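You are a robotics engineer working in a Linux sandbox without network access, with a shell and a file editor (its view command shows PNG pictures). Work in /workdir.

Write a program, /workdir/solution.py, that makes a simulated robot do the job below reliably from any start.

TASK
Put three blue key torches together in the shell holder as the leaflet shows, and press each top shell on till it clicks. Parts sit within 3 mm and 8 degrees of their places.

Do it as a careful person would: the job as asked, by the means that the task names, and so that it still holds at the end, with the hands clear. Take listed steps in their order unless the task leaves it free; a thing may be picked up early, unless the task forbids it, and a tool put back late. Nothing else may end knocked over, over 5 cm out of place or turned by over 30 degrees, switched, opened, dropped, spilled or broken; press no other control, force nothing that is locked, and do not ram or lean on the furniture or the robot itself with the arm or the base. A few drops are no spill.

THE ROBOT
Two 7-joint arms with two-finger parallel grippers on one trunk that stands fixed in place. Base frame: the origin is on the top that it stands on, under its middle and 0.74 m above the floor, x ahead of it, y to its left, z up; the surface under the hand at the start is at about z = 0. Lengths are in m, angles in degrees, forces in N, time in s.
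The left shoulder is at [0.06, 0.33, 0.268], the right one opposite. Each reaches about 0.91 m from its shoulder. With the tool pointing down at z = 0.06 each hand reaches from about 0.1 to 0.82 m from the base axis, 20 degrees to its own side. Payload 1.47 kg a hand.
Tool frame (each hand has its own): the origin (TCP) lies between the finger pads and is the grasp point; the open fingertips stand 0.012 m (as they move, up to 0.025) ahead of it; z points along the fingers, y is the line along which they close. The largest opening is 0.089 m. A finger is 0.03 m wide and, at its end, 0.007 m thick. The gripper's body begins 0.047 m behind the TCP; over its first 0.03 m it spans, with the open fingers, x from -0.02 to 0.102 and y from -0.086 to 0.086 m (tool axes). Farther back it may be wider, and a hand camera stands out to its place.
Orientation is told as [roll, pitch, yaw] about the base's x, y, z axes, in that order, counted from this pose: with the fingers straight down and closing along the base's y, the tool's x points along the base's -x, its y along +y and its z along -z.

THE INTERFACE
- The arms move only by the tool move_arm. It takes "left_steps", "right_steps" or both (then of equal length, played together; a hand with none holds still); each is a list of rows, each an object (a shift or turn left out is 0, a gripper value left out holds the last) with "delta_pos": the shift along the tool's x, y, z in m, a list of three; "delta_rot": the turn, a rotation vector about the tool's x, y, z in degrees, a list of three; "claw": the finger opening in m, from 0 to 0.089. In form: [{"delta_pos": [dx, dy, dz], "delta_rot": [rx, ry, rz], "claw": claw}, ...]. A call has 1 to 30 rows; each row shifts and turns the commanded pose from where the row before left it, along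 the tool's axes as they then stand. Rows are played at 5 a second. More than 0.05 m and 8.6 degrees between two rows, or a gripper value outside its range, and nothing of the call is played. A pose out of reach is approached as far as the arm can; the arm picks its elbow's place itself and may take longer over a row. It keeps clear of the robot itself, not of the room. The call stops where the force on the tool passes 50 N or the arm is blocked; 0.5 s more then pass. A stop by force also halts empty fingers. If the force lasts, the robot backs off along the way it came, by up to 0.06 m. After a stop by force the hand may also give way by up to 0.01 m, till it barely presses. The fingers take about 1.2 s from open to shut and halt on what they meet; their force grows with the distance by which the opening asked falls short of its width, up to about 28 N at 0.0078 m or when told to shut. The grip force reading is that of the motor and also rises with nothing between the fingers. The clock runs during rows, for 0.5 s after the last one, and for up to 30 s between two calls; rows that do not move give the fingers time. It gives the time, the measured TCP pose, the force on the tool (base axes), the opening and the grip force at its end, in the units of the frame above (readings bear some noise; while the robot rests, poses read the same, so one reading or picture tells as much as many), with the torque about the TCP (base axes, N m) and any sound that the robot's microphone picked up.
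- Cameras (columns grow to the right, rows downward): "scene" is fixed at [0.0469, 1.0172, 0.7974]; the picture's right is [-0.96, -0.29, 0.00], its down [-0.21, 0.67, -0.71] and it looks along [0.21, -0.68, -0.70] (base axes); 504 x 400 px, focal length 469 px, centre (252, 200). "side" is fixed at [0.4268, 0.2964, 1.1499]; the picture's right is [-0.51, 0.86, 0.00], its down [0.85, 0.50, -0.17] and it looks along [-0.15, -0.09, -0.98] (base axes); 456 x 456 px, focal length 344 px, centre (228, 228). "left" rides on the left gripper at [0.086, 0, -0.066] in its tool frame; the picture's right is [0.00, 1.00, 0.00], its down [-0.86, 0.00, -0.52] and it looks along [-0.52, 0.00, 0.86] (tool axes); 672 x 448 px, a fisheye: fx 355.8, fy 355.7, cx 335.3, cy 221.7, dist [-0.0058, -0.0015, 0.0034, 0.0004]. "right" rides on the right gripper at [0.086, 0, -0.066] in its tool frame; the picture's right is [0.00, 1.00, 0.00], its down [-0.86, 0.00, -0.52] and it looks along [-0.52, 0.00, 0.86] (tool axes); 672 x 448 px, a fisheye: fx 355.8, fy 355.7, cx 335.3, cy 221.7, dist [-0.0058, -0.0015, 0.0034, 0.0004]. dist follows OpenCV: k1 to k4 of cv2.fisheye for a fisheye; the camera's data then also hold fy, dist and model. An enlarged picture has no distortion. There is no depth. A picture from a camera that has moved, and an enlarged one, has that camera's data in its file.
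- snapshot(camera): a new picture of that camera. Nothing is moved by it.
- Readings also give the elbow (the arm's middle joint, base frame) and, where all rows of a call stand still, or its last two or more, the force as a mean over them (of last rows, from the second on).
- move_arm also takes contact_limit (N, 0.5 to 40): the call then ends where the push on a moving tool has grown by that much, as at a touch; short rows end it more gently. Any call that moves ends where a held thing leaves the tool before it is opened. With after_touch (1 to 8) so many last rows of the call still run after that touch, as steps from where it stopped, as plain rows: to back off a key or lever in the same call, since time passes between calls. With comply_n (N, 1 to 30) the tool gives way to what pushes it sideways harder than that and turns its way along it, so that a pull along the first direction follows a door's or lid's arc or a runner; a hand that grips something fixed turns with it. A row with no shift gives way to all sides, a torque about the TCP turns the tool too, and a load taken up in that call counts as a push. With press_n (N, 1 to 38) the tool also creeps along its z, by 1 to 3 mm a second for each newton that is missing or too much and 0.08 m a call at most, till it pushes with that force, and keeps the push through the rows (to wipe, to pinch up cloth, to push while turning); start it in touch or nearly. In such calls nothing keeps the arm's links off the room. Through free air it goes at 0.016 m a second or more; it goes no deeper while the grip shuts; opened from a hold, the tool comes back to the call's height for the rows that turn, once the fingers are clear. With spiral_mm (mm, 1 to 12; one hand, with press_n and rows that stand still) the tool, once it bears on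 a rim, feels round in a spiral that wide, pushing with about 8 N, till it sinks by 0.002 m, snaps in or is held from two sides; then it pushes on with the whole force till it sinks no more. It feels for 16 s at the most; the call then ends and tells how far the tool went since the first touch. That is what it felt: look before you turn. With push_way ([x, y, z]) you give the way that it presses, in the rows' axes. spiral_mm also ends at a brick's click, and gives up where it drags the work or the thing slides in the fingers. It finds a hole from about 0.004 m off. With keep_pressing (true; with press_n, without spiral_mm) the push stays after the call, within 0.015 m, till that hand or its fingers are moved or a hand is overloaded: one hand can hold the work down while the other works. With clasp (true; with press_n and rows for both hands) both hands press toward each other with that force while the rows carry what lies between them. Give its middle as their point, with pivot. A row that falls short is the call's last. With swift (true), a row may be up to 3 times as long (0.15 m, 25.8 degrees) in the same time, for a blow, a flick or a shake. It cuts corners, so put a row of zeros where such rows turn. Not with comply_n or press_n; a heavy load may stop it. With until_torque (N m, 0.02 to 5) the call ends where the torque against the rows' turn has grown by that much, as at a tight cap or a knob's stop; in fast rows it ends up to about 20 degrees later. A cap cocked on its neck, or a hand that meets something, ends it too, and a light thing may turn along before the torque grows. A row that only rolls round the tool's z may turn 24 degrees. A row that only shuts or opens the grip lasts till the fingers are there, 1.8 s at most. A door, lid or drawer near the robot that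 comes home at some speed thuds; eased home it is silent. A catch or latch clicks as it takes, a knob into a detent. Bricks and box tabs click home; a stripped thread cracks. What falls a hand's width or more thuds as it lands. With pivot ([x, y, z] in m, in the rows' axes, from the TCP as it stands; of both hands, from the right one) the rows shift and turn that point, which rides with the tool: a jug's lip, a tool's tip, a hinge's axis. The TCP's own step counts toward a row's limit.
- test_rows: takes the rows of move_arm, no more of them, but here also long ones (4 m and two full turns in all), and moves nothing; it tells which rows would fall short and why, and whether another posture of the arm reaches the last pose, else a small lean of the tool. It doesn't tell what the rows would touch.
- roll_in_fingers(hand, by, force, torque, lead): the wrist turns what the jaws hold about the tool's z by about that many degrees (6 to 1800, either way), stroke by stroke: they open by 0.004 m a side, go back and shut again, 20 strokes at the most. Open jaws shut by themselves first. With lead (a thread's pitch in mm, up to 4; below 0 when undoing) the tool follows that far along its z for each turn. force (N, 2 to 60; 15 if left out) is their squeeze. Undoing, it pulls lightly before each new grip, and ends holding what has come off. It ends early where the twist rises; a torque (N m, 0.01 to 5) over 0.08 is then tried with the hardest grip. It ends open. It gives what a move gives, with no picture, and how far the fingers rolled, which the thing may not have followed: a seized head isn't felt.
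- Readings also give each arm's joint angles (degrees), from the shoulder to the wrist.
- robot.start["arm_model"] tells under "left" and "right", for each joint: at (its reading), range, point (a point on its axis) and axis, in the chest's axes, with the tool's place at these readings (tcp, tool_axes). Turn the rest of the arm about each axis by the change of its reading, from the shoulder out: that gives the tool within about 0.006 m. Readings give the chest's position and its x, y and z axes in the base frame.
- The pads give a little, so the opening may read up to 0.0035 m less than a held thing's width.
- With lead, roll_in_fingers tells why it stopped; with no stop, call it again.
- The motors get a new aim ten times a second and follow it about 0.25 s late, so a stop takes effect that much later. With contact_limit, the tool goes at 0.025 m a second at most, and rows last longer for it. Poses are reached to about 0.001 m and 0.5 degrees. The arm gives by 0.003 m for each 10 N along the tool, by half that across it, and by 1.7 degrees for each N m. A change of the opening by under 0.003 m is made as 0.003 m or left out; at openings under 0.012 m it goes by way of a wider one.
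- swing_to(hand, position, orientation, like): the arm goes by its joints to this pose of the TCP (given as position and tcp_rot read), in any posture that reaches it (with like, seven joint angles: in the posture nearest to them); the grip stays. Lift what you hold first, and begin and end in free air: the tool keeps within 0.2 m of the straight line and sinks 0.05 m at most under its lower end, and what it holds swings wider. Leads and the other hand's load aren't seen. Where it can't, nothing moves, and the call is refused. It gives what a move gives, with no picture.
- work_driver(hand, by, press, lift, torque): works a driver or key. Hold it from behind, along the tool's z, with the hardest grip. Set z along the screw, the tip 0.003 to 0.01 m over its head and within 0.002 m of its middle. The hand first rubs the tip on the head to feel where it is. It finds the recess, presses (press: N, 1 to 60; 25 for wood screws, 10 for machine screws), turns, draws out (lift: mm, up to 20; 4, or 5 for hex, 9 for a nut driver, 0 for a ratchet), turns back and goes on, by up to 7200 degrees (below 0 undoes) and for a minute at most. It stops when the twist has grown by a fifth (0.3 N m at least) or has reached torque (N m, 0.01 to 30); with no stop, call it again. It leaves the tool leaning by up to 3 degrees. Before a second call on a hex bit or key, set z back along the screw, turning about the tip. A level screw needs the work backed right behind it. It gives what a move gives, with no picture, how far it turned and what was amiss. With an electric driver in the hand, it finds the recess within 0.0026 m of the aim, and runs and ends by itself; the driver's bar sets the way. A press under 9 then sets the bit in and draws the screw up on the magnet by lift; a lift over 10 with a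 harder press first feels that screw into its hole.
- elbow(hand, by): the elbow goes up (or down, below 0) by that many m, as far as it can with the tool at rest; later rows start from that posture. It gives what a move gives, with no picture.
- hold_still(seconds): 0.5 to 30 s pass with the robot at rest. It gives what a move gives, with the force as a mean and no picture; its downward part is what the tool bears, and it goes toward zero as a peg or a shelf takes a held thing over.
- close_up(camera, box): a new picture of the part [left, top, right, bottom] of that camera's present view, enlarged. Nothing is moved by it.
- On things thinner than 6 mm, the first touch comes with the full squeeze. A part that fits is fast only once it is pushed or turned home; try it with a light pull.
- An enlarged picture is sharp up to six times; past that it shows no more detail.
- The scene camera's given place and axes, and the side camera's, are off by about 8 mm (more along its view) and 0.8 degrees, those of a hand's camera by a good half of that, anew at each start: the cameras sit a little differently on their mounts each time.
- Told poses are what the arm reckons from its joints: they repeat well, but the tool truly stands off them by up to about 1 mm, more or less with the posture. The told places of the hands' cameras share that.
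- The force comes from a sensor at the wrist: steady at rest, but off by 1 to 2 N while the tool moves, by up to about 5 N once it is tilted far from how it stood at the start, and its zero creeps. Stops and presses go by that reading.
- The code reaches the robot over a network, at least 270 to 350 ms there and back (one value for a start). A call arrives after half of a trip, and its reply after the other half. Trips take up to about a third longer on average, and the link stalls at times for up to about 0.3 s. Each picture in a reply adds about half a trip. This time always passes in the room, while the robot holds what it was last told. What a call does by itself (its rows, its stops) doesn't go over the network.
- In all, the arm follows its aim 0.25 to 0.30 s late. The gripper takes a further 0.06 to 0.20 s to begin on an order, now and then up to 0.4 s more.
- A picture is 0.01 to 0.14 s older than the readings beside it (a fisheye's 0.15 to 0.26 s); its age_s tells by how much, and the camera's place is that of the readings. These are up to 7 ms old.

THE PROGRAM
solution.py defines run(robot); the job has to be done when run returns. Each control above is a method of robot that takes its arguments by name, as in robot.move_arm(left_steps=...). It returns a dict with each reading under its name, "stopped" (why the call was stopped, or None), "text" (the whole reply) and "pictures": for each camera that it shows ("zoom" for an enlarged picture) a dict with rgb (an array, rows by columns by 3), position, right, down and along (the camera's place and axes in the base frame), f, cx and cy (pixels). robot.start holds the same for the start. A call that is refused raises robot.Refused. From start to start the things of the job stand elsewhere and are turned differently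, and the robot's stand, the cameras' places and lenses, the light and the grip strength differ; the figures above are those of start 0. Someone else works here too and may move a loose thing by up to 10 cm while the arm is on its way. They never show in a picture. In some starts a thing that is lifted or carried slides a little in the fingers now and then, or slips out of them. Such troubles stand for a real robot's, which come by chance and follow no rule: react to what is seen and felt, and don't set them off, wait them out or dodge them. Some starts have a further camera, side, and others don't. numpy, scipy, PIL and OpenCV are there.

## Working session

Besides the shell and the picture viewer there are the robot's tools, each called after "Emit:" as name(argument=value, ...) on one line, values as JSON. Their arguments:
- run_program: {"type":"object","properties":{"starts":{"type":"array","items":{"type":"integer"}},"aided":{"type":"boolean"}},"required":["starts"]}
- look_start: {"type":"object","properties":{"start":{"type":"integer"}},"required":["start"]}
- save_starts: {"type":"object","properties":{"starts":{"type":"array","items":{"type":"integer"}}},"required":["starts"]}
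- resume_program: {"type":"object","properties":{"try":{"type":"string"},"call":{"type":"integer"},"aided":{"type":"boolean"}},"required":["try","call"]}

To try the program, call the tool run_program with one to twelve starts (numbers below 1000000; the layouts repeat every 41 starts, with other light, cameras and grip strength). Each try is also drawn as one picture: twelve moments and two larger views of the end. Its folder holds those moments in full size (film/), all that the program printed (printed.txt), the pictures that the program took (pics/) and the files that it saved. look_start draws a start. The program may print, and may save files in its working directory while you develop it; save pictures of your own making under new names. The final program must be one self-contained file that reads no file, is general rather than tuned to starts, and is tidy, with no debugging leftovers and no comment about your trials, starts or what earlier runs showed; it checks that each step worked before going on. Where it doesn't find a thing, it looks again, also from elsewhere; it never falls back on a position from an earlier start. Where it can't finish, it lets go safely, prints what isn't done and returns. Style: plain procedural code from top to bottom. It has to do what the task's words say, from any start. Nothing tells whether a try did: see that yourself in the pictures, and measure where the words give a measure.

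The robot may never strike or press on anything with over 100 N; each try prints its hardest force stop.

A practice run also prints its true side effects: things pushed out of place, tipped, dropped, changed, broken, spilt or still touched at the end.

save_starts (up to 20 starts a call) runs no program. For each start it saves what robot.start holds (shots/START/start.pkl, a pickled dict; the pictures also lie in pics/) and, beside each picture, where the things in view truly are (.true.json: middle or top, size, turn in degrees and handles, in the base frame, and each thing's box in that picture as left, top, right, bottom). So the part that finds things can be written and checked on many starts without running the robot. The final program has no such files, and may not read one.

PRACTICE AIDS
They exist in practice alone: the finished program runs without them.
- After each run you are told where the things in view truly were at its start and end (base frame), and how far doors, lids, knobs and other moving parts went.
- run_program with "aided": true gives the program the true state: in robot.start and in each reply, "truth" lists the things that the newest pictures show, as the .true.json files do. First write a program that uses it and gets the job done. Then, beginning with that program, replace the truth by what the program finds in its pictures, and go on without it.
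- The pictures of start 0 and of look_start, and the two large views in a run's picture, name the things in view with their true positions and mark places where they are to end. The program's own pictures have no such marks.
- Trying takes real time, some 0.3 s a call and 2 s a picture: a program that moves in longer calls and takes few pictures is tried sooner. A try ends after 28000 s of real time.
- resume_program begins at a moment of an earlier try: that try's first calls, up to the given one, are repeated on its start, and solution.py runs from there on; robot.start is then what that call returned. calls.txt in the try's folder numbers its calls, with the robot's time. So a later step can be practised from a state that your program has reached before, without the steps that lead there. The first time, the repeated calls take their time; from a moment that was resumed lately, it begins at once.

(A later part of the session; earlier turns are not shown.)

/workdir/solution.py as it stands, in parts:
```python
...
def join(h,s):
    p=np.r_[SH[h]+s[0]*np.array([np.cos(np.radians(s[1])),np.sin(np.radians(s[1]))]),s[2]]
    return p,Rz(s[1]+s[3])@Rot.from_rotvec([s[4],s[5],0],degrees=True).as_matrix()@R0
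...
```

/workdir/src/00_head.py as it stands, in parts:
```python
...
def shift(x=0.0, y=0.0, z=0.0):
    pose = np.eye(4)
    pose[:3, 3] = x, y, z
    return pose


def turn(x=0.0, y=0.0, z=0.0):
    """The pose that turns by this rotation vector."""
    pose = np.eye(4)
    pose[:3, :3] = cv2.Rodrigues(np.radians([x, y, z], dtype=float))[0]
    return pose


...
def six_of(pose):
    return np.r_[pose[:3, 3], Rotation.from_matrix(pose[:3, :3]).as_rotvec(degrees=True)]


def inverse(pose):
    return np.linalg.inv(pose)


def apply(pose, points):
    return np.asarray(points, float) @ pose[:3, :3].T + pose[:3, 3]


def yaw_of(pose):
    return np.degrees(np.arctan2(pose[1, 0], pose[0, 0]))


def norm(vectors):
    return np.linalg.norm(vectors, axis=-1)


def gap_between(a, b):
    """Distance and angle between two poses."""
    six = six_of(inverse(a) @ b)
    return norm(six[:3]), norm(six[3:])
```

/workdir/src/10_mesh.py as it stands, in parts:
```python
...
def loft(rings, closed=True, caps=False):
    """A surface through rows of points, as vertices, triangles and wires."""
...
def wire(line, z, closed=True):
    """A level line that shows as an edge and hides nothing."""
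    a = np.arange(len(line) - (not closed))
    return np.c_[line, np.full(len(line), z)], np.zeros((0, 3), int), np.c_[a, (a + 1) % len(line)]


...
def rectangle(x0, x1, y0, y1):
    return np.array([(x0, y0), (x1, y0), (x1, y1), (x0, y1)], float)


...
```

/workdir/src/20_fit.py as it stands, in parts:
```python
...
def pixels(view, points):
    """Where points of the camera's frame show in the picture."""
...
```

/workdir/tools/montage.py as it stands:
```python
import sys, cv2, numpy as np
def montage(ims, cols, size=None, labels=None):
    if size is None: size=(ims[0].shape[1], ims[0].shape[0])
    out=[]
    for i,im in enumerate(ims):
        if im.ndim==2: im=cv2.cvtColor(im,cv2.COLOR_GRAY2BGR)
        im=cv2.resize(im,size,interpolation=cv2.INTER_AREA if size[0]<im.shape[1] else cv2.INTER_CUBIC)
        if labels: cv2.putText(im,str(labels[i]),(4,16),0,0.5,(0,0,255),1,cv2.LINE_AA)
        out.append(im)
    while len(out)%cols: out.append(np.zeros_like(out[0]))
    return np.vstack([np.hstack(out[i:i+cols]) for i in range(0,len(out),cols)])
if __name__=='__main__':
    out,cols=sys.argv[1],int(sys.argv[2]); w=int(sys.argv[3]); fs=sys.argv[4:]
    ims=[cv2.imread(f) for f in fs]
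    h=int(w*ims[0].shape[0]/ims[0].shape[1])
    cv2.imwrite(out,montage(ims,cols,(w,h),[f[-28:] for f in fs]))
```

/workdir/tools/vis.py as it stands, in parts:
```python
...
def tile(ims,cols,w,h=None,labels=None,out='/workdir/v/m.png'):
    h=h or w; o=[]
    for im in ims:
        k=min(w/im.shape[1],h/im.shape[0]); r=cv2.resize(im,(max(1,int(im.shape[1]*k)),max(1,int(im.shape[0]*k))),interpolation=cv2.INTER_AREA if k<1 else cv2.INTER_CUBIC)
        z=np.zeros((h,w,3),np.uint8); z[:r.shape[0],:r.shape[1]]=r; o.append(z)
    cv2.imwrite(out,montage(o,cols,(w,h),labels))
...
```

View /workdir/v/m.png

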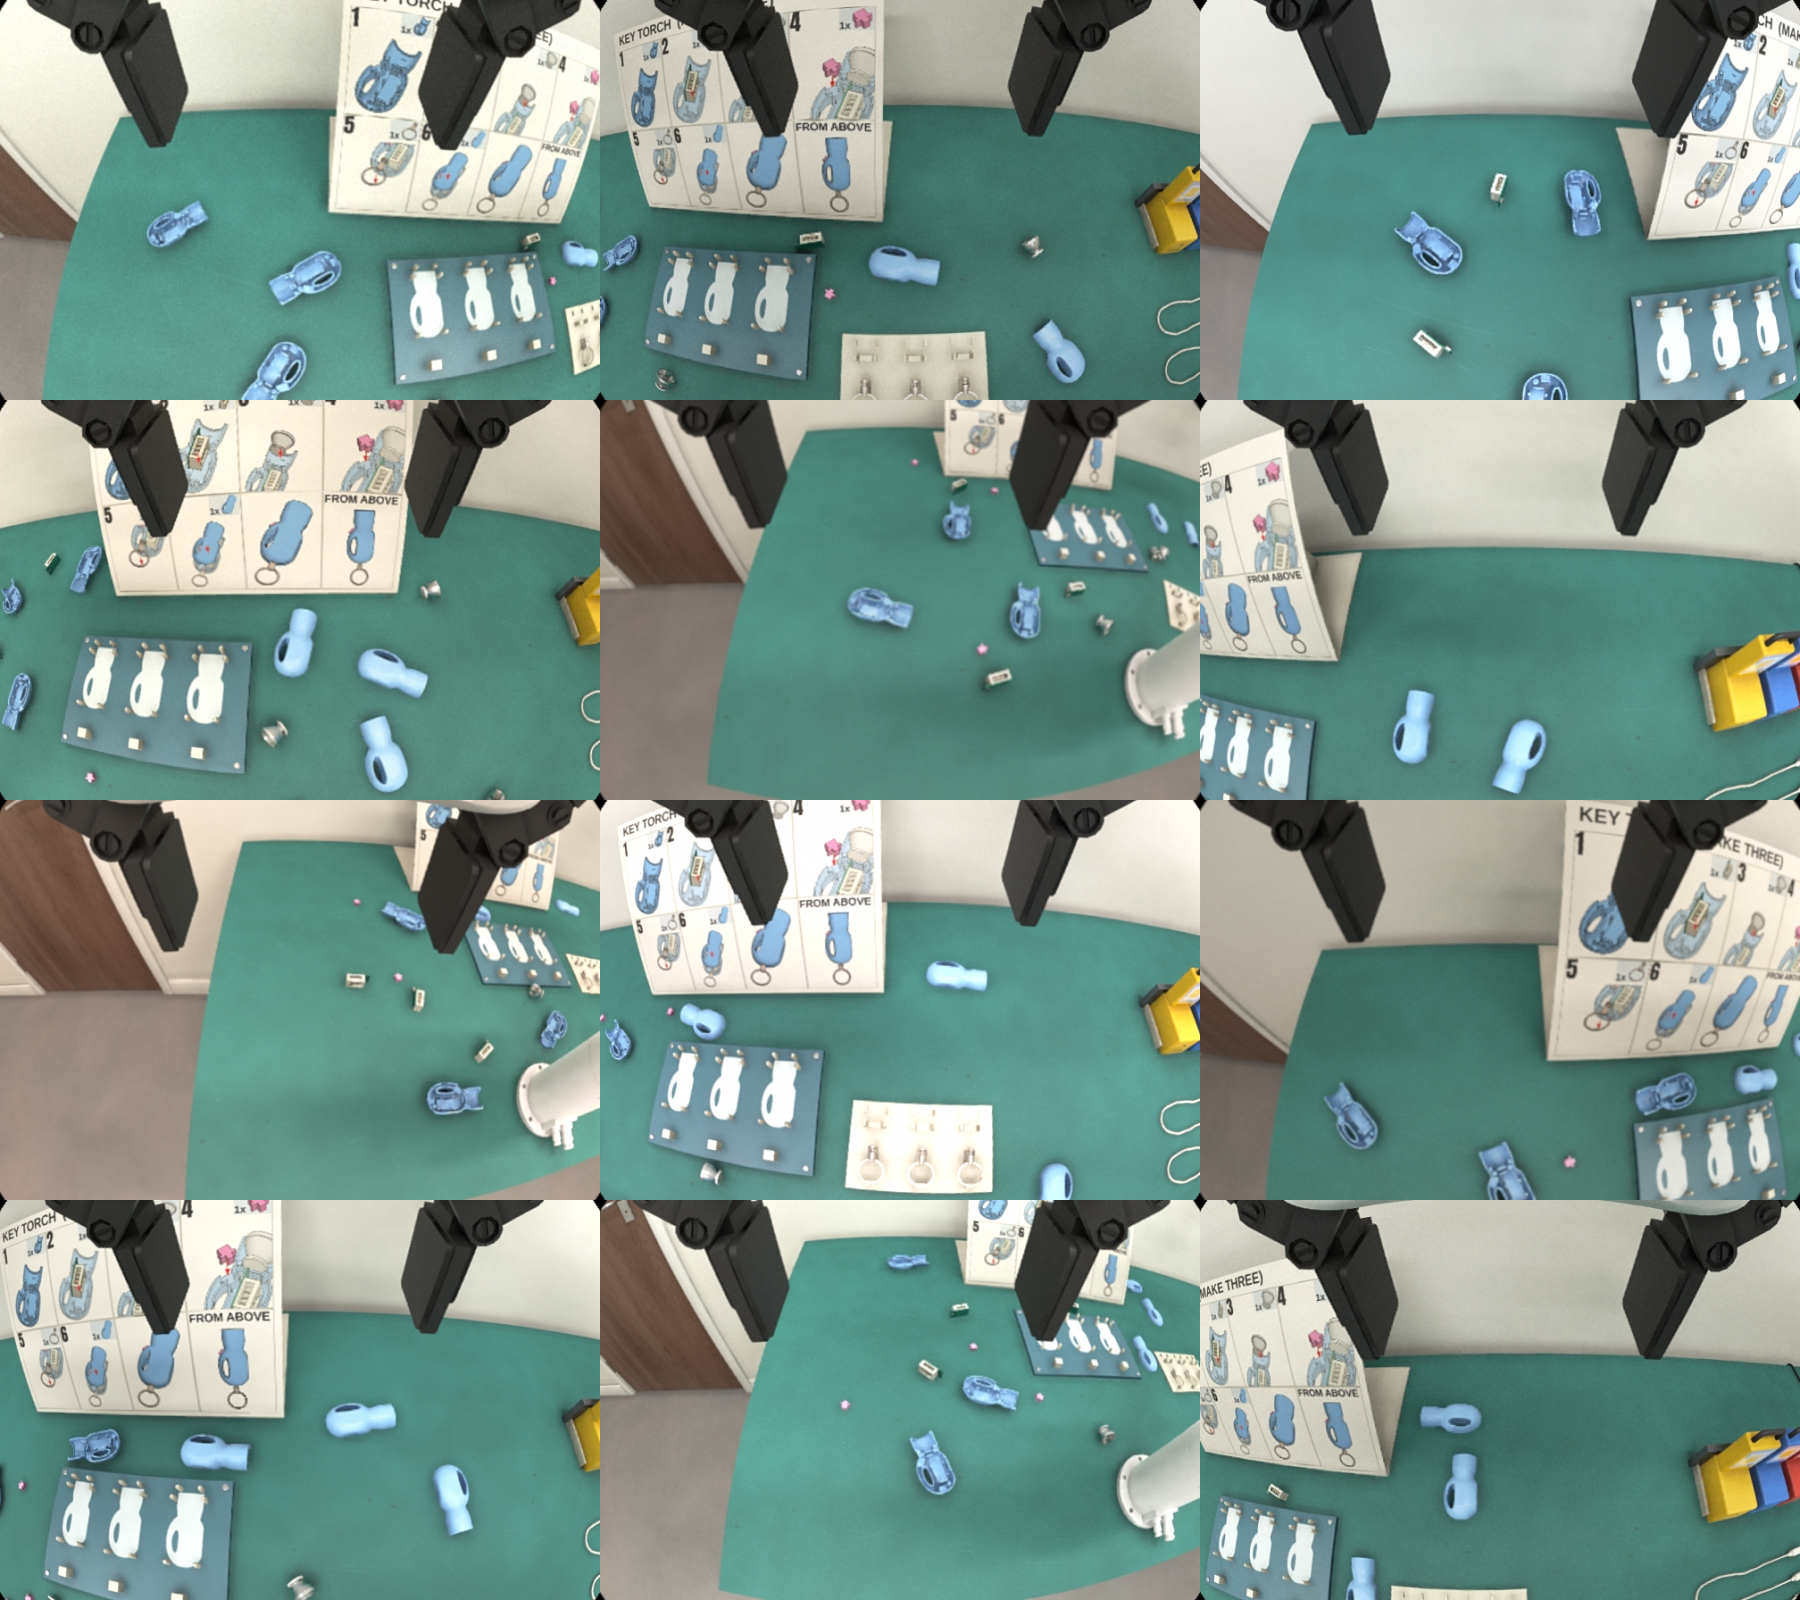

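```bash
cd /workdir; cat > src/30_motion.py <<'E'


# ------------------------------------------------------------------ moving an arm

DOWN = np.diag([-1.0, 1.0, -1.0, 1.0])
WIDEST = 88.9


def hand_pose(x, y, z, yaw, pitch=0.0):
    return shift(x, y, z) @ turn(z=yaw) @ turn(y=pitch) @ DOWN


def note(arm, reply):
    """Keep the readings of a reply, and return why its call was stopped."""
    hand = arm['hand']
    angles = Rotation.from_euler('xyz', reply[hand + '_tcp_rot'], degrees=True).as_rotvec(degrees=True)
    arm['pose'] = shift(*np.multiply(reply[hand + '_position'], 1000)) @ turn(*angles) @ DOWN
    arm['gap'] = 1000 * reply[hand + '_finger_gap']
    arm['force'] = np.array(reply.get(hand + '_mean force', reply[hand + '_contact_force']))
    arm['squeeze'] = reply[hand + '_grasp_force']
    arm['wrist'] = reply[hand + '_joint angles'][6]
    arm['text'] = reply.get('text', '')
    return reply.get('stopped')


def polar(arm, pose):
    """A tool pose as radius and bearing from the shoulder, height, twist and two angles of lean.

    The twist runs from 0 to 360, and the wrist can't pass from one end to the other.
    """
    x, y = pose[:2, 3] - arm['shoulder'][:2]
    bearing = np.degrees(np.arctan2(y, x))
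    axis = np.cross([0, 0, -1], pose[:3, 2])
    lean = axis * np.degrees(np.arctan2(norm(axis), -pose[2, 2])) / (norm(axis) + 1e-12)
    yaw = yaw_of(turn(*-lean) @ pose @ DOWN)
    return np.r_[np.hypot(x, y), bearing, pose[2, 3], (yaw - bearing) % 360, apply(turn(z=-yaw), lean)[:2]]


def unpolar(arm, radius, bearing, height, twist, roll=0.0, pitch=0.0):
    foot = shift(*arm['shoulder'][:2]) @ turn(z=bearing) @ shift(radius, 0, height)
    return foot @ turn(z=twist) @ turn(roll, pitch) @ DOWN


def path(arm, goals, step=40.0, start=None):
    """Poses round the shoulder through the goals, near enough to each other to be rows."""
    a = polar(arm, arm['pose'] if start is None else start)
    if start is None:
        a[3] += 360 * np.round((180 + arm['side'] * arm['wrist'] - a[3]) / 360)
    poses = []
    for goal in goals:
        b = polar(arm, goal)
        d = b - a
        length = norm([d[0], d[2], np.radians(d[1]) * max(a[0], b[0])])
        count = int(max(length / step, (abs(d[1] + d[3]) + norm(d[4:])) / 8) + 0.999) or 1
        poses += [unpolar(arm, *(a + d * (k + 1) / count)) for k in range(count)]
        a = b
    return poses


def rows_through(start, poses):
    steps = [six_of(inverse(a) @ b) for a, b in zip([start] + poses, poses)]
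    return [{'delta_pos': (s[:3] / 1000).tolist(), 'delta_rot': s[3:].tolist()} for s in steps]


def play(arm, rows, **options):
    for k in range(0, len(rows), 30):
        stopped = note(arm, arm['robot'].move_arm(**{arm['hand'] + '_steps': rows[k:k + 30]}, **options))
        if stopped:
            return stopped
    return None


def move(arm, goals, step=40.0, claw=None, **options):
    rows = rows_through(arm['pose'], path(arm, goals, step))
    if claw is not None:
        rows[0]['claw'] = claw / 1000
    return play(arm, rows, **options)


def set_fingers(arm, claw):
    return play(arm, [{'claw': claw / 1000}, {}])


def raised(pose, by):
    return shift(z=by) @ pose


def at_height(pose, height):
    return raised(pose, height - pose[2, 3])


def tip_ahead(gap):
    """How far the fingertips stand ahead of the TCP at this opening."""
    return np.sqrt(55 ** 2 - (gap / 2 - 9) ** 2) - 29.8
E
cat > src/40_look.py <<'E'


# ------------------------------------------------------------------ taking pictures


def camera_pose(picture):
    pose = shift(*np.multiply(picture['position'], 1000))
    axes = np.stack([picture['right'], picture['down'], picture['along']], 1)
    pose[:3, :3] = Rotation.from_matrix(axes).as_matrix()
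    return pose


def lens_of(picture):
    lens = dict(f=picture['f'], centre=np.array([picture['cx'], picture['cy']]) - 0.5)
    if picture.get('model') == 'fisheye':
        lens['dist'] = np.array(picture['dist'])
    return lens


def finger_screens(gap):
    """Triangles, in the tool's frame, that hide what the fingers hide."""
    tip, near = tip_ahead(gap), gap / 2 - 0.3
    sections = [(tip + 0.5, 16.5, 7.8), (tip - 8, 16.5, 9), (tip - 45, 16.5, 16), (tip - 75, 24, 45)]
    points, faces, _ = loft([wire(rectangle(-x, x, near, near + y), z)[0] for z, x, y in sections], caps=True)
    return np.vstack([points[faces], points[faces] * [1, -1, 1]])


def view_from(arm, picture):
    tool = camera_pose(picture) @ inverse(arm['mount'])
    image = cv2.GaussianBlur(np.asarray(picture['rgb'], np.float32), (0, 0), 0.6 if 'dist' in picture else 1.0)
    noise = np.median(norm(image[::3, 2::3] - image[::3, :-2:3])) / 2
    return dict(lens_of(picture), image=image, faint=1.0 + 2 * noise, tool=tool, pose=tool @ arm['eye'],
                screens=apply(inverse(arm['eye']), finger_screens(arm['gap'])))


def wide_view(arm):
    return view_from(arm, arm['robot'].snapshot(camera=arm['hand'])['pictures'][arm['hand']])


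def close_view(arm, points, margin=4.0):
    """An enlarged picture that holds these points of the base frame."""
    seen = apply(inverse(arm['pose'] @ arm['eye']), points)
    spots = pixels(arm['lens'], seen)
    room = margin * arm['lens']['f'] / norm(seen).min()
    middle = np.clip((spots.min(0) + spots.max(0)) / 2, 20, arm['size'] - 20)
    half = max(np.ptp(spots, axis=0).max() / 2 + room, 30)
    box = np.r_[np.maximum(middle - half, 0), np.minimum(middle + half, arm['size'])]
    reply = arm['robot'].close_up(camera=arm['hand'], box=[int(edge) for edge in box])
    return view_from(arm, reply['pictures']['zoom'])


def new_arm(robot, hand):
    side = 1 if hand == 'left' else -1
    arm = dict(robot=robot, hand=hand, side=side, shoulder=np.array([60.0, 330.0 * side, 268.0]))
    note(arm, robot.start)
    picture = robot.snapshot(camera=hand)['pictures'][hand]
    arm['mount'] = arm['eye'] = inverse(arm['pose']) @ camera_pose(picture)
    arm['lens'], arm['size'] = lens_of(picture), np.array(np.shape(picture['rgb'])[1::-1])
    return arm
E
cat > tools/build.sh <<'E'
#!/bin/bash
# build.sh [dev files...]
cd /workdir; cat src/[0-8]*.py "$@" > solution.py; python -m py_compile solution.py && wc -l solution.py
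E
chmod +x tools/build.sh
mkdir -p dev; cat > dev/log.py <<'E'

import pickle, time
np.set_printoptions(suppress=True, linewidth=200, precision=2)
LOG = open('log.txt', 'w')
def log(*a):
    LOG.write(' '.join(map(str, a)) + '\n'); LOG.flush()
E
cat > dev/survey.py <<'E'

def run(robot):
    arms = [new_arm(robot, h) for h in ('right', 'left')]
    for arm in arms:
        log(arm['hand'], six_of(arm['mount']), polar(arm, arm['pose']), arm['wrist'])
        move(arm, [at_height(arm['pose'], 340), unpolar(arm, 330, 85 * arm['side'], 340, 180)], claw=WIDEST)
    for arm in arms:
        for bearing in ((-10, -55) if arm['side'] < 0 else (75, 32, -10, -55)):
            goal = unpolar(arm, 360, bearing * arm['side'], 330, 180, 0, 31)
            s = move(arm, [goal])
            log(arm['hand'], bearing, gap_between(goal, arm['pose']), s, arm['wrist'])
            wide_view(arm)
        if arm['side'] < 0:
            move(arm, [unpolar(arm, 330, 85 * arm['side'], 340, 180)])
    if abs(robot.start['left_position'][0] - 0.3859) < 1e-4:
        arm = arms[1]
        move(arm, [unpolar(arm, 300, 0, 100, 180)])
        for r in (100, 130, 160):
            for tw in (180, 100, 20):
                rows = rows_through(arm['pose'], path(arm, [unpolar(arm, r, 0, 25, tw)]))
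                log(r, tw, robot.test_rows(left_steps=rows)['text'])
E
tools/build.sh dev/log.py dev/survey.py
```

```text
427 solution.py
```

Emit:
run_program(starts=[0,1,2,3,4,5,6,7,8,9])

```text
start 0: the program ran to its end; ended at 42 s after 28 calls; force stops 0; side effects: none; picture: runs/008_start0/film.png
truly, at the start (base frame, m): bottom shell middle [0.299, 0.538, 0.01], turned 149.0 degrees; cell module middle [0.462, 0.151, 0.009], turned 101.0 degrees; lamp reflector middle [0.245, 0.347, 0.012], turned -34.0 degrees; large button middle [0.395, 0.118, 0.004], turned 59.0 degrees; swivel ring middle [0.268, 0.071, 0.013], turned 0.0 degrees; bottom shell middle [0.493, 0.687, 0.01], turned -55.0 degrees; cell module middle [0.174, 0.293, 0.009], turned 59.0 degrees; lamp reflector middle [0.161, 0.054, 0.012], turned 130.0 degrees; large button middle [0.161, 0.561, 0.004], turned 88.0 degrees; swivel ring middle [0.268, 0.015, 0.013], turned 0.0 degrees; bottom shell middle [0.421, 0.503, 0.01], turned 121.0 degrees; cell module middle [0.113, 0.612, 0.009], turned 93.0 degrees; lamp reflector middle [0.451, -0.147, 0.012], turned 31.0 degrees; large button middle [0.148, 0.477, 0.004], turned -86.0 degrees; swivel ring middle [0.268, -0.041, 0.013], turned 0.0 degrees; top shell middle [0.179, 0.201, 0.008], turned -159.0 degrees
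truly, at the end (base frame, m): bottom shell middle [0.299, 0.538, 0.01], turned 149.0 degrees; cell module middle [0.462, 0.151, 0.009], turned 101.0 degrees; lamp reflector middle [0.245, 0.347, 0.012], turned -34.0 degrees; large button middle [0.395, 0.118, 0.004], turned 59.0 degrees; swivel ring middle [0.268, 0.071, 0.013], turned 0.0 degrees; bottom shell middle [0.493, 0.687, 0.01], turned -55.0 degrees; cell module middle [0.174, 0.293, 0.009], turned 59.0 degrees; lamp reflector middle [0.161, 0.054, 0.012], turned 130.0 degrees; large button middle [0.161, 0.561, 0.004], turned 88.0 degrees; swivel ring middle [0.268, 0.015, 0.013], turned 0.0 degrees; bottom shell middle [0.421, 0.503, 0.01], turned 121.0 degrees; cell module middle [0.113, 0.612, 0.009], turned 93.0 degrees; lamp reflector middle [0.451, -0.147, 0.012], turned 31.0 degrees; large button middle [0.148, 0.477, 0.004], turned -86.0 degrees; swivel ring middle [0.268, -0.041, 0.013], turned 0.0 degrees; top shell middle [0.179, 0.201, 0.008], turned -159.0 degrees

start 1: the program ran to its end; ended at 38 s after 18 calls; force stops 0; side effects: none; picture: runs/008_start1/film.png
truly, at the start (base frame, m): bottom shell middle [0.57, 0.243, 0.01], turned -179.0 degrees; cell module middle [0.586, 0.348, 0.009], turned 164.0 degrees; lamp reflector middle [0.225, -0.356, 0.012], turned 50.0 degrees; large button middle [0.249, 0.14, 0.004], turned -79.0 degrees; swivel ring middle [0.135, -0.018, 0.013], turned 20.0 degrees; bottom shell middle [0.325, 0.304, 0.01], turned 173.0 degrees; cell module middle [0.187, 0.431, 0.009], turned 103.0 degrees; lamp reflector middle [0.524, -0.305, 0.012], turned -78.0 degrees; large button middle [0.271, 0.381, 0.004], turned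 -78.0 degrees; swivel ring middle [0.154, -0.071, 0.013], turned 20.0 degrees; bottom shell middle [0.509, 0.43, 0.01], turned 51.0 degrees; cell module middle [0.398, 0.415, 0.009], turned -126.0 degrees; lamp reflector middle [0.333, -0.092, 0.012], turned 130.0 degrees; large button middle [0.311, 0.41, 0.004], turned 121.0 degrees; swivel ring middle [0.174, -0.123, 0.013], turned 20.0 degrees; top shell middle [0.448, -0.113, 0.008], turned -12.0 degrees
truly, at the end (base frame, m): bottom shell middle [0.57, 0.243, 0.01], turned -179.0 degrees; cell module middle [0.586, 0.348, 0.009], turned 164.0 degrees; lamp reflector middle [0.225, -0.356, 0.012], turned 50.0 degrees; large button middle [0.249, 0.14, 0.004], turned -79.0 degrees; swivel ring middle [0.135, -0.018, 0.013], turned 20.0 degrees; bottom shell middle [0.325, 0.304, 0.01], turned 173.0 degrees; cell module middle [0.187, 0.431, 0.009], turned 103.0 degrees; lamp reflector middle [0.524, -0.305, 0.012], turned -78.0 degrees; large button middle [0.271, 0.381, 0.004], turned -78.0 degrees; swivel ring middle [0.154, -0.071, 0.013], turned 20.0 degrees; bottom shell middle [0.509, 0.43, 0.01], turned 51.0 degrees; cell module middle [0.398, 0.415, 0.009], turned -126.0 degrees; lamp reflector middle [0.333, -0.092, 0.012], turned 130.0 degrees; large button middle [0.311, 0.41, 0.004], turned 121.0 degrees; swivel ring middle [0.174, -0.123, 0.013], turned 20.0 degrees; top shell middle [0.448, -0.113, 0.008], turned -12.0 degrees

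start 2: the program ran to its end; ended at 38 s after 18 calls; force stops 0; side effects: none; picture: runs/008_start2/film.png
truly, at the start (base frame, m): bottom shell middle [0.194, 0.549, 0.01], turned -15.0 degrees; cell module middle [0.233, 0.451, 0.009], turned 100.0 degrees; lamp reflector middle [0.331, 0.197, 0.011], turned 171.0 degrees; large button middle [0.47, 0.545, 0.004], turned -46.0 degrees; swivel ring middle [0.186, 0.199, 0.013], turned -19.0 degrees; bottom shell middle [0.199, 0.758, 0.01], turned -108.0 degrees; cell module middle [0.091, 0.607, 0.009], turned 103.0 degrees; lamp reflector middle [0.17, 0.411, 0.012], turned -149.0 degrees; large button middle [0.556, 0.701, 0.004], turned 99.0 degrees; swivel ring middle [0.168, 0.146, 0.013], turned -19.0 degrees; bottom shell middle [0.372, 0.634, 0.01], turned -9.0 degrees; cell module middle [0.468, 0.619, 0.009], turned 128.0 degrees; lamp reflector middle [0.331, 0.173, 0.011], turned -48.0 degrees; large button middle [0.138, 0.619, 0.004], turned 17.0 degrees; swivel ring middle [0.149, 0.093, 0.013], turned -19.0 degrees; top shell middle [0.424, -0.025, 0.008], turned 159.0 degrees
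truly, at the end (base frame, m): bottom shell middle [0.194, 0.549, 0.01], turned -15.0 degrees; cell module middle [0.233, 0.451, 0.009], turned 100.0 degrees; lamp reflector middle [0.331, 0.197, 0.011], turned 171.0 degrees; large button middle [0.47, 0.545, 0.004], turned -46.0 degrees; swivel ring middle [0.186, 0.199, 0.013], turned -19.0 degrees; bottom shell middle [0.199, 0.758, 0.01], turned -108.0 degrees; cell module middle [0.091, 0.607, 0.009], turned 103.0 degrees; lamp reflector middle [0.17, 0.411, 0.012], turned -149.0 degrees; large button middle [0.556, 0.701, 0.004], turned 99.0 degrees; swivel ring middle [0.168, 0.146, 0.013], turned -19.0 degrees; bottom shell middle [0.372, 0.634, 0.01], turned -9.0 degrees; cell module middle [0.468, 0.619, 0.009], turned 128.0 degrees; lamp reflector middle [0.331, 0.173, 0.011], turned -48.0 degrees; swivel ring middle [0.149, 0.093, 0.013], turned -19.0 degrees; top shell middle [0.424, -0.025, 0.008], turned 159.0 degrees; top shell middle [0.454, 0.105, 0.008], turned -5.0 degrees

start 3: the program ran to its end; ended at 39 s after 18 calls; force stops 0; side effects: none; picture: runs/008_start3/film.png
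truly, at the start (base frame, m): bottom shell middle [0.183, 0.261, 0.01], turned 128.0 degrees; cell module middle [0.156, 0.442, 0.009], turned -55.0 degrees; lamp reflector middle [0.265, 0.273, 0.012], turned 79.0 degrees; large button middle [0.499, 0.422, 0.004], turned -62.0 degrees; swivel ring middle [0.304, 0.072, 0.013], turned -3.0 degrees; bottom shell middle [0.083, 0.513, 0.01], turned -93.0 degrees; cell module middle [0.285, 0.639, 0.009], turned -95.0 degrees; lamp reflector middle [0.132, 0.129, 0.012], turned -134.0 degrees; large button middle [0.479, 0.618, 0.004], turned -82.0 degrees; swivel ring middle [0.301, 0.016, 0.013], turned -3.0 degrees; bottom shell middle [0.433, 0.53, 0.01], turned 57.0 degrees; cell module middle [0.251, 0.544, 0.009], turned -15.0 degrees; lamp reflector middle [0.158, -0.121, 0.012], turned 87.0 degrees; large button middle [0.294, 0.568, 0.004], turned 95.0 degrees; swivel ring middle [0.299, -0.04, 0.013], turned -3.0 degrees; top shell middle [0.483, 0.346, 0.008], turned 73.0 degrees
truly, at the end (base frame, m): bottom shell middle [0.183, 0.261, 0.01], turned 128.0 degrees; cell module middle [0.156, 0.442, 0.009], turned -55.0 degrees; lamp reflector middle [0.265, 0.273, 0.012], turned 79.0 degrees; large button middle [0.499, 0.422, 0.004], turned -62.0 degrees; swivel ring middle [0.304, 0.072, 0.013], turned -3.0 degrees; bottom shell middle [0.083, 0.513, 0.01], turned -93.0 degrees; cell module middle [0.285, 0.639, 0.009], turned -95.0 degrees; lamp reflector middle [0.132, 0.129, 0.012], turned -134.0 degrees; large button middle [0.479, 0.618, 0.004], turned -82.0 degrees; swivel ring middle [0.301, 0.016, 0.013], turned -3.0 degrees; bottom shell middle [0.433, 0.53, 0.01], turned 57.0 degrees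; cell module middle [0.251, 0.544, 0.009], turned -15.0 degrees; lamp reflector middle [0.158, -0.121, 0.012], turned 87.0 degrees; large button middle [0.294, 0.568, 0.004], turned 95.0 degrees; swivel ring middle [0.299, -0.04, 0.013], turned -3.0 degrees; top shell middle [0.483, 0.346, 0.008], turned 73.0 degrees

start 4: the program ran to its end; ended at 38 s after 18 calls; force stops 0; side effects: none; picture: runs/008_start4/film.png
truly, at the start (base frame, m): bottom shell middle [0.427, 0.195, 0.01], turned 102.0 degrees; cell module middle [0.273, 0.562, 0.009], turned 128.0 degrees; lamp reflector middle [0.202, 0.225, 0.011], turned 165.0 degrees; large button middle [0.196, 0.277, 0.004], turned 32.0 degrees; swivel ring middle [0.113, -0.07, 0.013], turned -2.0 degrees; bottom shell middle [0.335, 0.408, 0.01], turned 23.0 degrees; cell module middle [0.051, 0.438, 0.009], turned 116.0 degrees; lamp reflector middle [0.275, -0.087, 0.012], turned -145.0 degrees; large button middle [0.175, 0.322, 0.004], turned -17.0 degrees; swivel ring middle [0.111, -0.126, 0.013], turned -2.0 degrees; bottom shell middle [0.402, 0.599, 0.01], turned 46.0 degrees; cell module middle [0.193, 0.507, 0.009], turned 41.0 degrees; lamp reflector middle [0.086, 0.061, 0.012], turned -9.0 degrees; large button middle [0.357, 0.334, 0.004], turned 19.0 degrees; swivel ring middle [0.109, -0.182, 0.013], turned -2.0 degrees; top shell middle [0.434, 0.019, 0.008], turned -93.0 degrees
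truly, at the end (base frame, m): bottom shell middle [0.427, 0.195, 0.01], turned 102.0 degrees; cell module middle [0.273, 0.562, 0.009], turned 128.0 degrees; lamp reflector middle [0.202, 0.225, 0.011], turned 165.0 degrees; large button middle [0.196, 0.277, 0.004], turned 32.0 degrees; swivel ring middle [0.113, -0.07, 0.013], turned -2.0 degrees; bottom shell middle [0.335, 0.408, 0.01], turned 23.0 degrees; cell module middle [0.051, 0.438, 0.009], turned 116.0 degrees; lamp reflector middle [0.275, -0.087, 0.012], turned -145.0 degrees; large button middle [0.175, 0.322, 0.004], turned -17.0 degrees; swivel ring middle [0.111, -0.126, 0.013], turned -2.0 degrees; bottom shell middle [0.402, 0.599, 0.01], turned 46.0 degrees; cell module middle [0.193, 0.507, 0.009], turned 41.0 degrees; lamp reflector middle [0.086, 0.061, 0.012], turned -9.0 degrees; swivel ring middle [0.109, -0.182, 0.013], turned -2.0 degrees; top shell middle [0.434, 0.019, 0.008], turned -93.0 degrees; top shell middle [0.483, -0.163, 0.008], turned -81.0 degrees

start 5: the program ran to its end; ended at 37 s after 18 calls; force stops 0; side effects: none; picture: runs/008_start5/film.png
truly, at the start (base frame, m): bottom shell middle [0.129, 0.689, 0.01], turned 20.0 degrees; cell module middle [0.469, 0.36, 0.009], turned 71.0 degrees; lamp reflector middle [0.165, 0.393, 0.012], turned -180.0 degrees; large button middle [0.343, 0.602, 0.004], turned -125.0 degrees; swivel ring middle [0.286, 0.12, 0.013], turned 1.0 degrees; bottom shell middle [0.244, 0.589, 0.01], turned -110.0 degrees; cell module middle [0.288, 0.68, 0.009], turned -130.0 degrees; lamp reflector middle [0.302, -0.075, 0.011], turned 82.0 degrees; large button middle [0.227, 0.813, 0.004], turned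 82.0 degrees; swivel ring middle [0.287, 0.064, 0.013], turned 1.0 degrees; bottom shell middle [0.594, 0.711, 0.01], turned -80.0 degrees; cell module middle [0.429, 0.618, 0.009], turned 105.0 degrees; lamp reflector middle [0.145, 0.036, 0.012], turned -9.0 degrees; large button middle [0.239, 0.502, 0.004], turned -72.0 degrees; swivel ring middle [0.289, 0.008, 0.013], turned 1.0 degrees; top shell middle [0.607, 0.086, 0.008], turned 88.0 degrees
truly, at the end (base frame, m): bottom shell middle [0.129, 0.689, 0.01], turned 20.0 degrees; cell module middle [0.469, 0.36, 0.009], turned 71.0 degrees; lamp reflector middle [0.165, 0.393, 0.012], turned -180.0 degrees; swivel ring middle [0.286, 0.12, 0.013], turned 1.0 degrees; bottom shell middle [0.244, 0.589, 0.01], turned -110.0 degrees; cell module middle [0.288, 0.68, 0.009], turned -130.0 degrees; lamp reflector middle [0.302, -0.075, 0.011], turned 82.0 degrees; swivel ring middle [0.287, 0.064, 0.013], turned 1.0 degrees; bottom shell middle [0.594, 0.711, 0.01], turned -80.0 degrees; cell module middle [0.429, 0.618, 0.009], turned 105.0 degrees; lamp reflector middle [0.145, 0.036, 0.012], turned -9.0 degrees; swivel ring middle [0.289, 0.008, 0.013], turned 1.0 degrees; top shell middle [0.607, 0.086, 0.008], turned 88.0 degrees; top shell middle [0.35, 0.193, 0.008], turned 6.0 degrees; top shell middle [0.502, 0.066, 0.008], turned 0.0 degrees; parts rest middle [0.311, 0.065, 0.009], turned -89.0 degrees

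start 6: the program ran to its end; ended at 38 s after 18 calls; force stops 0; side effects: none; picture: runs/008_start6/film.png
truly, at the start (base frame, m): bottom shell middle [0.603, 0.453, 0.01], turned -4.0 degrees; cell module middle [0.346, 0.348, 0.009], turned 96.0 degrees; lamp reflector middle [0.334, 0.023, 0.011], turned -84.0 degrees; large button middle [0.245, 0.401, 0.004], turned 92.0 degrees; swivel ring middle [0.268, -0.029, 0.013], turned 0.0 degrees; bottom shell middle [0.24, 0.228, 0.01], turned 43.0 degrees; cell module middle [0.139, 0.405, 0.009], turned -85.0 degrees; lamp reflector middle [0.158, 0.084, 0.012], turned -140.0 degrees; swivel ring middle [0.268, -0.085, 0.013], turned 0.0 degrees; bottom shell middle [0.563, 0.558, 0.01], turned -21.0 degrees; cell module middle [0.24, 0.529, 0.009], turned 58.0 degrees; lamp reflector middle [0.235, 0.11, 0.012], turned 72.0 degrees; large button middle [0.497, 0.418, 0.004], turned -145.0 degrees; swivel ring middle [0.268, -0.141, 0.013], turned 0.0 degrees; top shell middle [0.403, -0.264, 0.008], turned 116.0 degrees; top shell middle [0.104, -0.027, 0.008], turned 114.0 degrees
truly, at the end (base frame, m): bottom shell middle [0.603, 0.453, 0.01], turned -4.0 degrees; cell module middle [0.346, 0.348, 0.009], turned 96.0 degrees; lamp reflector middle [0.334, 0.023, 0.011], turned -84.0 degrees; large button middle [0.245, 0.401, 0.004], turned 92.0 degrees; swivel ring middle [0.268, -0.029, 0.013], turned 0.0 degrees; bottom shell middle [0.24, 0.228, 0.01], turned 43.0 degrees; cell module middle [0.139, 0.405, 0.009], turned -85.0 degrees; lamp reflector middle [0.158, 0.084, 0.012], turned -140.0 degrees; large button middle [0.15, 0.2, 0.004], turned -161.0 degrees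; swivel ring middle [0.268, -0.085, 0.013], turned 0.0 degrees; bottom shell middle [0.563, 0.558, 0.01], turned -21.0 degrees; cell module middle [0.24, 0.529, 0.009], turned 58.0 degrees; lamp reflector middle [0.235, 0.11, 0.012], turned 72.0 degrees; large button middle [0.497, 0.418, 0.004], turned -145.0 degrees; swivel ring middle [0.268, -0.141, 0.013], turned 0.0 degrees; top shell middle [0.403, -0.264, 0.008], turned 116.0 degrees

start 7: the program ran to its end; ended at 43 s after 19 calls; force stops 0; side effects: none; picture: runs/008_start7/film.png
truly, at the start (base frame, m): bottom shell middle [0.331, 0.254, 0.01], turned -5.0 degrees; cell module middle [0.55, 0.402, 0.009], turned -45.0 degrees; lamp reflector middle [0.369, -0.144, 0.012], turned 27.0 degrees; large button middle [0.259, 0.307, 0.004], turned 39.0 degrees; swivel ring middle [0.262, -0.133, 0.013], turned -4.0 degrees; bottom shell middle [0.277, 0.401, 0.01], turned 93.0 degrees; cell module middle [0.48, 0.229, 0.009], turned -119.0 degrees; lamp reflector middle [0.131, -0.195, 0.011], turned -148.0 degrees; large button middle [0.417, 0.267, 0.004], turned 12.0 degrees; swivel ring middle [0.257, -0.189, 0.013], turned -4.0 degrees; bottom shell middle [0.462, 0.482, 0.01], turned 92.0 degrees; cell module middle [0.466, 0.341, 0.009], turned -85.0 degrees; lamp reflector middle [0.305, -0.09, 0.012], turned 30.0 degrees; large button middle [0.341, 0.335, 0.004], turned -85.0 degrees; swivel ring middle [0.253, -0.245, 0.013], turned -4.0 degrees; top shell middle [0.145, 0.09, 0.008], turned 67.0 degrees
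truly, at the end (base frame, m): bottom shell middle [0.331, 0.254, 0.01], turned -5.0 degrees; cell module middle [0.55, 0.402, 0.009], turned -45.0 degrees; lamp reflector middle [0.369, -0.144, 0.012], turned 27.0 degrees; large button middle [0.259, 0.307, 0.004], turned 39.0 degrees; swivel ring middle [0.262, -0.133, 0.013], turned -4.0 degrees; bottom shell middle [0.277, 0.401, 0.01], turned 93.0 degrees; cell module middle [0.48, 0.229, 0.009], turned -119.0 degrees; lamp reflector middle [0.131, -0.195, 0.011], turned -148.0 degrees; large button middle [0.417, 0.267, 0.004], turned 12.0 degrees; swivel ring middle [0.257, -0.189, 0.013], turned -4.0 degrees; bottom shell middle [0.462, 0.482, 0.01], turned 92.0 degrees; cell module middle [0.466, 0.341, 0.009], turned -85.0 degrees; lamp reflector middle [0.305, -0.09, 0.012], turned 30.0 degrees; large button middle [0.341, 0.335, 0.004], turned -85.0 degrees; swivel ring middle [0.253, -0.245, 0.013], turned -4.0 degrees; top shell middle [0.145, 0.09, 0.008], turned 67.0 degrees

start 8: the program ran to its end; ended at 40 s after 18 calls; force stops 0; side effects: none; picture: runs/008_start8/film.png
truly, at the start (base frame, m): bottom shell middle [0.135, 0.177, 0.01], turned -62.0 degrees; cell module middle [0.488, 0.027, 0.009], turned 161.0 degrees; lamp reflector middle [0.183, -0.011, 0.012], turned 68.0 degrees; large button middle [0.479, 0.211, 0.004], turned -177.0 degrees; swivel ring middle [0.25, -0.199, 0.013], turned -14.0 degrees; bottom shell middle [0.434, 0.286, 0.01], turned 37.0 degrees; cell module middle [0.229, -0.059, 0.009], turned -49.0 degrees; lamp reflector middle [0.49, -0.08, 0.012], turned -161.0 degrees; large button middle [0.35, 0.127, 0.004], turned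 86.0 degrees; swivel ring middle [0.236, -0.254, 0.013], turned -14.0 degrees; bottom shell middle [0.471, 0.43, 0.01], turned -128.0 degrees; cell module middle [0.467, 0.136, 0.009], turned 96.0 degrees; lamp reflector middle [0.505, -0.409, 0.012], turned 19.0 degrees; large button middle [0.182, -0.042, 0.004], turned 43.0 degrees; swivel ring middle [0.223, -0.308, 0.013], turned -14.0 degrees; top shell middle [0.456, -0.21, 0.008], turned 10.0 degrees
truly, at the end (base frame, m): bottom shell middle [0.135, 0.177, 0.01], turned -62.0 degrees; cell module middle [0.488, 0.027, 0.009], turned 161.0 degrees; lamp reflector middle [0.183, -0.011, 0.012], turned 68.0 degrees; large button middle [0.479, 0.211, 0.004], turned -177.0 degrees; swivel ring middle [0.25, -0.199, 0.013], turned -14.0 degrees; bottom shell middle [0.434, 0.286, 0.01], turned 37.0 degrees; cell module middle [0.229, -0.059, 0.009], turned -49.0 degrees; lamp reflector middle [0.49, -0.08, 0.012], turned -161.0 degrees; large button middle [0.35, 0.127, 0.004], turned 86.0 degrees; swivel ring middle [0.236, -0.254, 0.013], turned -14.0 degrees; bottom shell middle [0.471, 0.43, 0.01], turned -128.0 degrees; cell module middle [0.467, 0.136, 0.009], turned 96.0 degrees; lamp reflector middle [0.505, -0.409, 0.012], turned 19.0 degrees; large button middle [0.182, -0.042, 0.004], turned 43.0 degrees; swivel ring middle [0.223, -0.308, 0.013], turned -14.0 degrees; top shell middle [0.456, -0.21, 0.008], turned 10.0 degrees

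start 9: the program ran to its end; ended at 39 s after 18 calls; force stops 0; side effects: none; picture: runs/008_start9/film.png
truly, at the start (base frame, m): bottom shell middle [0.004, 0.502, 0.01], turned -165.0 degrees; cell module middle [0.315, 0.596, 0.009], turned 79.0 degrees; lamp reflector middle [0.068, 0.035, 0.012], turned -37.0 degrees; large button middle [0.439, 0.47, 0.004], turned 18.0 degrees; swivel ring middle [0.227, 0.009, 0.013], turned 4.0 degrees; bottom shell middle [0.246, 0.476, 0.01], turned 3.0 degrees; cell module middle [0.438, 0.359, 0.009], turned 16.0 degrees; lamp reflector middle [0.171, 0.089, 0.011], turned -55.0 degrees; swivel ring middle [0.231, -0.047, 0.013], turned 4.0 degrees; bottom shell middle [0.377, 0.483, 0.01], turned 90.0 degrees; cell module middle [0.431, 0.252, 0.009], turned 152.0 degrees; lamp reflector middle [0.195, 0.167, 0.012], turned -137.0 degrees; large button middle [0.097, 0.469, 0.004], turned -10.0 degrees; swivel ring middle [0.235, -0.103, 0.013], turned 4.0 degrees; top shell middle [0.395, 0.0, 0.008], turned -16.0 degrees; top shell middle [0.451, -0.145, 0.008], turned 161.0 degrees
truly, at the end (base frame, m): bottom shell middle [0.004, 0.502, 0.01], turned -165.0 degrees; cell module middle [0.315, 0.596, 0.009], turned 79.0 degrees; lamp reflector middle [0.068, 0.035, 0.012], turned -37.0 degrees; swivel ring middle [0.227, 0.009, 0.013], turned 4.0 degrees; bottom shell middle [0.246, 0.476, 0.01], turned 3.0 degrees; cell module middle [0.438, 0.359, 0.009], turned 16.0 degrees; lamp reflector middle [0.171, 0.089, 0.011], turned -55.0 degrees; swivel ring middle [0.231, -0.047, 0.013], turned 4.0 degrees; bottom shell middle [0.377, 0.483, 0.01], turned 90.0 degrees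; cell module middle [0.431, 0.252, 0.009], turned 152.0 degrees; lamp reflector middle [0.195, 0.167, 0.012], turned -137.0 degrees; swivel ring middle [0.235, -0.103, 0.013], turned 4.0 degrees; top shell middle [0.395, 0.0, 0.008], turned -16.0 degrees; top shell middle [0.451, -0.145, 0.008], turned 161.0 degrees; top shell middle [0.304, -0.244, 0.008], turned 52.0 degrees; parts rest middle [0.255, -0.045, 0.009], turned -86.0 degrees
```

```bash
cd /workdir; cat runs/008_start0/log.txt | cut -c1-420; cat runs/008_start7/log.txt; ls runs/008_start0/pics; cat runs/008_start0/pics/003*.json; cat > tools/t1.py <<'E'
from vis import *
ims=[]
for n in [0,9]:
    fs=sorted(glob.glob(f'/workdir/runs/008_start{n}/pics/*.png'))[-6:]
    ims+=[cv2.imread(f) for f in fs]
tile(ims,3,600,400)
E
cd tools; python t1.py
```

```text
right [ 85.6   -0.18 -66.1  -24.43 -24.43  87.61] [488.19  47.41 313.1  312.59   0.1    0.  ] -132.5
left [ 85.8    0.2  -65.8  -24.47 -24.36  87.63] [373.03  29.11 324.2  330.89   0.     0.  ] 149.3
right -10 (np.float64(1.4078897962860253), np.float64(0.22360677504512994)) None -0.2
right -55 (np.float64(0.41030330433249007), np.float64(0.3162277298936436)) None -11.5
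left 75 (np.float64(0.48318962994832354), np.float64(0.2628644112834509)) None 29.7
left 32 (np.float64(1.4981978491708088), np.float64(0.2838513287317878)) None 20.1
left -10 (np.float64(1.5967739885967283), np.float64(0.31622772989363207)) None 9.3
left -55 (np.float64(0.6460880197626), np.float64(0.17145981903390195)) None -1.7
100 180 left hand would fall short: row 4, 5, 6 (row 4: joint 4 at its end (1 is at the shoulder); short by 0.007 m and 0.0 degrees; no clear posture reaches the last pose from here; it does with the tool turned by [-21.0, 21.0, 0.0] degrees about the base axes)
100 100 left hand would fall short: row 8, 9, 10, 11 (row 8: joint 4 at its end (1 is at the shoulder); short by 0.017 m and 6.0 degrees; no clear posture reaches the last pose from here)
100 20 left hand would fall short: row 15, 16, 17, 18, 19, 20, 21 (row 15: joint 2, 4 at its end (1 is at the shoulder); short by 0.012 m and 8.0 degrees; no clear posture reaches the last pose from here)
130 180 left hand would fall short: row 4, 5 (row 4: the arm would meet the robot's body; short by 0.025 m and 0.0 degrees; another posture of the arm reaches the last pose)
130 100 left hand would fall short: row 9, 10, 11 (row 9: joint 4 at its end (1 is at the shoulder); short by 0.013 m and 5.0 degrees; no clear posture reaches the last pose from here)
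130 20 left hand would fall short: row 17, 18, 19, 20, 21 (row 17: joint 2, 4 at its end (1 is at the shoulder); short by 0.01 m and 7.0 degrees; no clear posture reaches the last pose from here; it does with the tool turned by [-10.0, 28.0, 0.0] degrees about the base axes)
160 180 left hand would fall short: row 4 (row 4: joint 4 at its end (1 is at the shoulder); short by 0.02 m and 0.0 degrees; another posture of the arm reaches the last pose)
160 100 left hand would fall short: row 11 (row 11: joint 4 at its end (1 is at the shoulder); short by 0.016 m and 7.0 degrees; no clear posture reaches the last pose from here; it does with the tool turned by [-12.0, 9.0, 0.0] degrees about the base axes)
160 20 left hand would fall short: row 20, 21 (row 20: joint 4 at its end (1 is at the shoulder); short by 0.008 m and 7.0 degrees; no clear posture reaches the last pose from here; it does with the tool turned by [-5.0, 14.0, 0.0] degrees about the base axes)
right [ 87.    -0.38 -66.1  -24.32 -24.52  87.5 ] [420.82  25.85 295.9  334.15   0.1    0.  ] -141.6
left [ 86.8   -0.5  -65.4  -24.36 -24.53  87.51] [359.43  -8.48 245.7    8.48   0.     0.  ] -164.2
right -10 (np.float64(2.0543664316833055), np.float64(0.22360677504512994)) None 12.3
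right -55 (np.float64(1.750394337103341), np.float64(0.17407113383066428)) None 0.9
left 75 (np.float64(0.8671170186805439), np.float64(0.36055500081778225)) None 19.3
left 32 (np.float64(1.2530228581071146), np.float64(0.3573701747548898)) None 8.3
left -10 (np.float64(1.5091457222449716), np.float64(0.3469085925540062)) None -1.5
left -55 (np.float64(1.6270471170965597), np.float64(0.27947376312667954)) None -12.4
000_left.json
000_left.png
000_right.json
000_right.png
000_scene.json
000_scene.png
000_side.json
000_side.png
001_right.json
001_right.png
002_left.json
002_left.png
009_right.json
009_right.png
012_right.json
012_right.png
016_left.json
016_left.png
018_left.json
018_left.png
021_left.json
021_left.png
023_left.json
023_left.pngcat: 'runs/008_start0/pics/003*.json': No such file or directory
```

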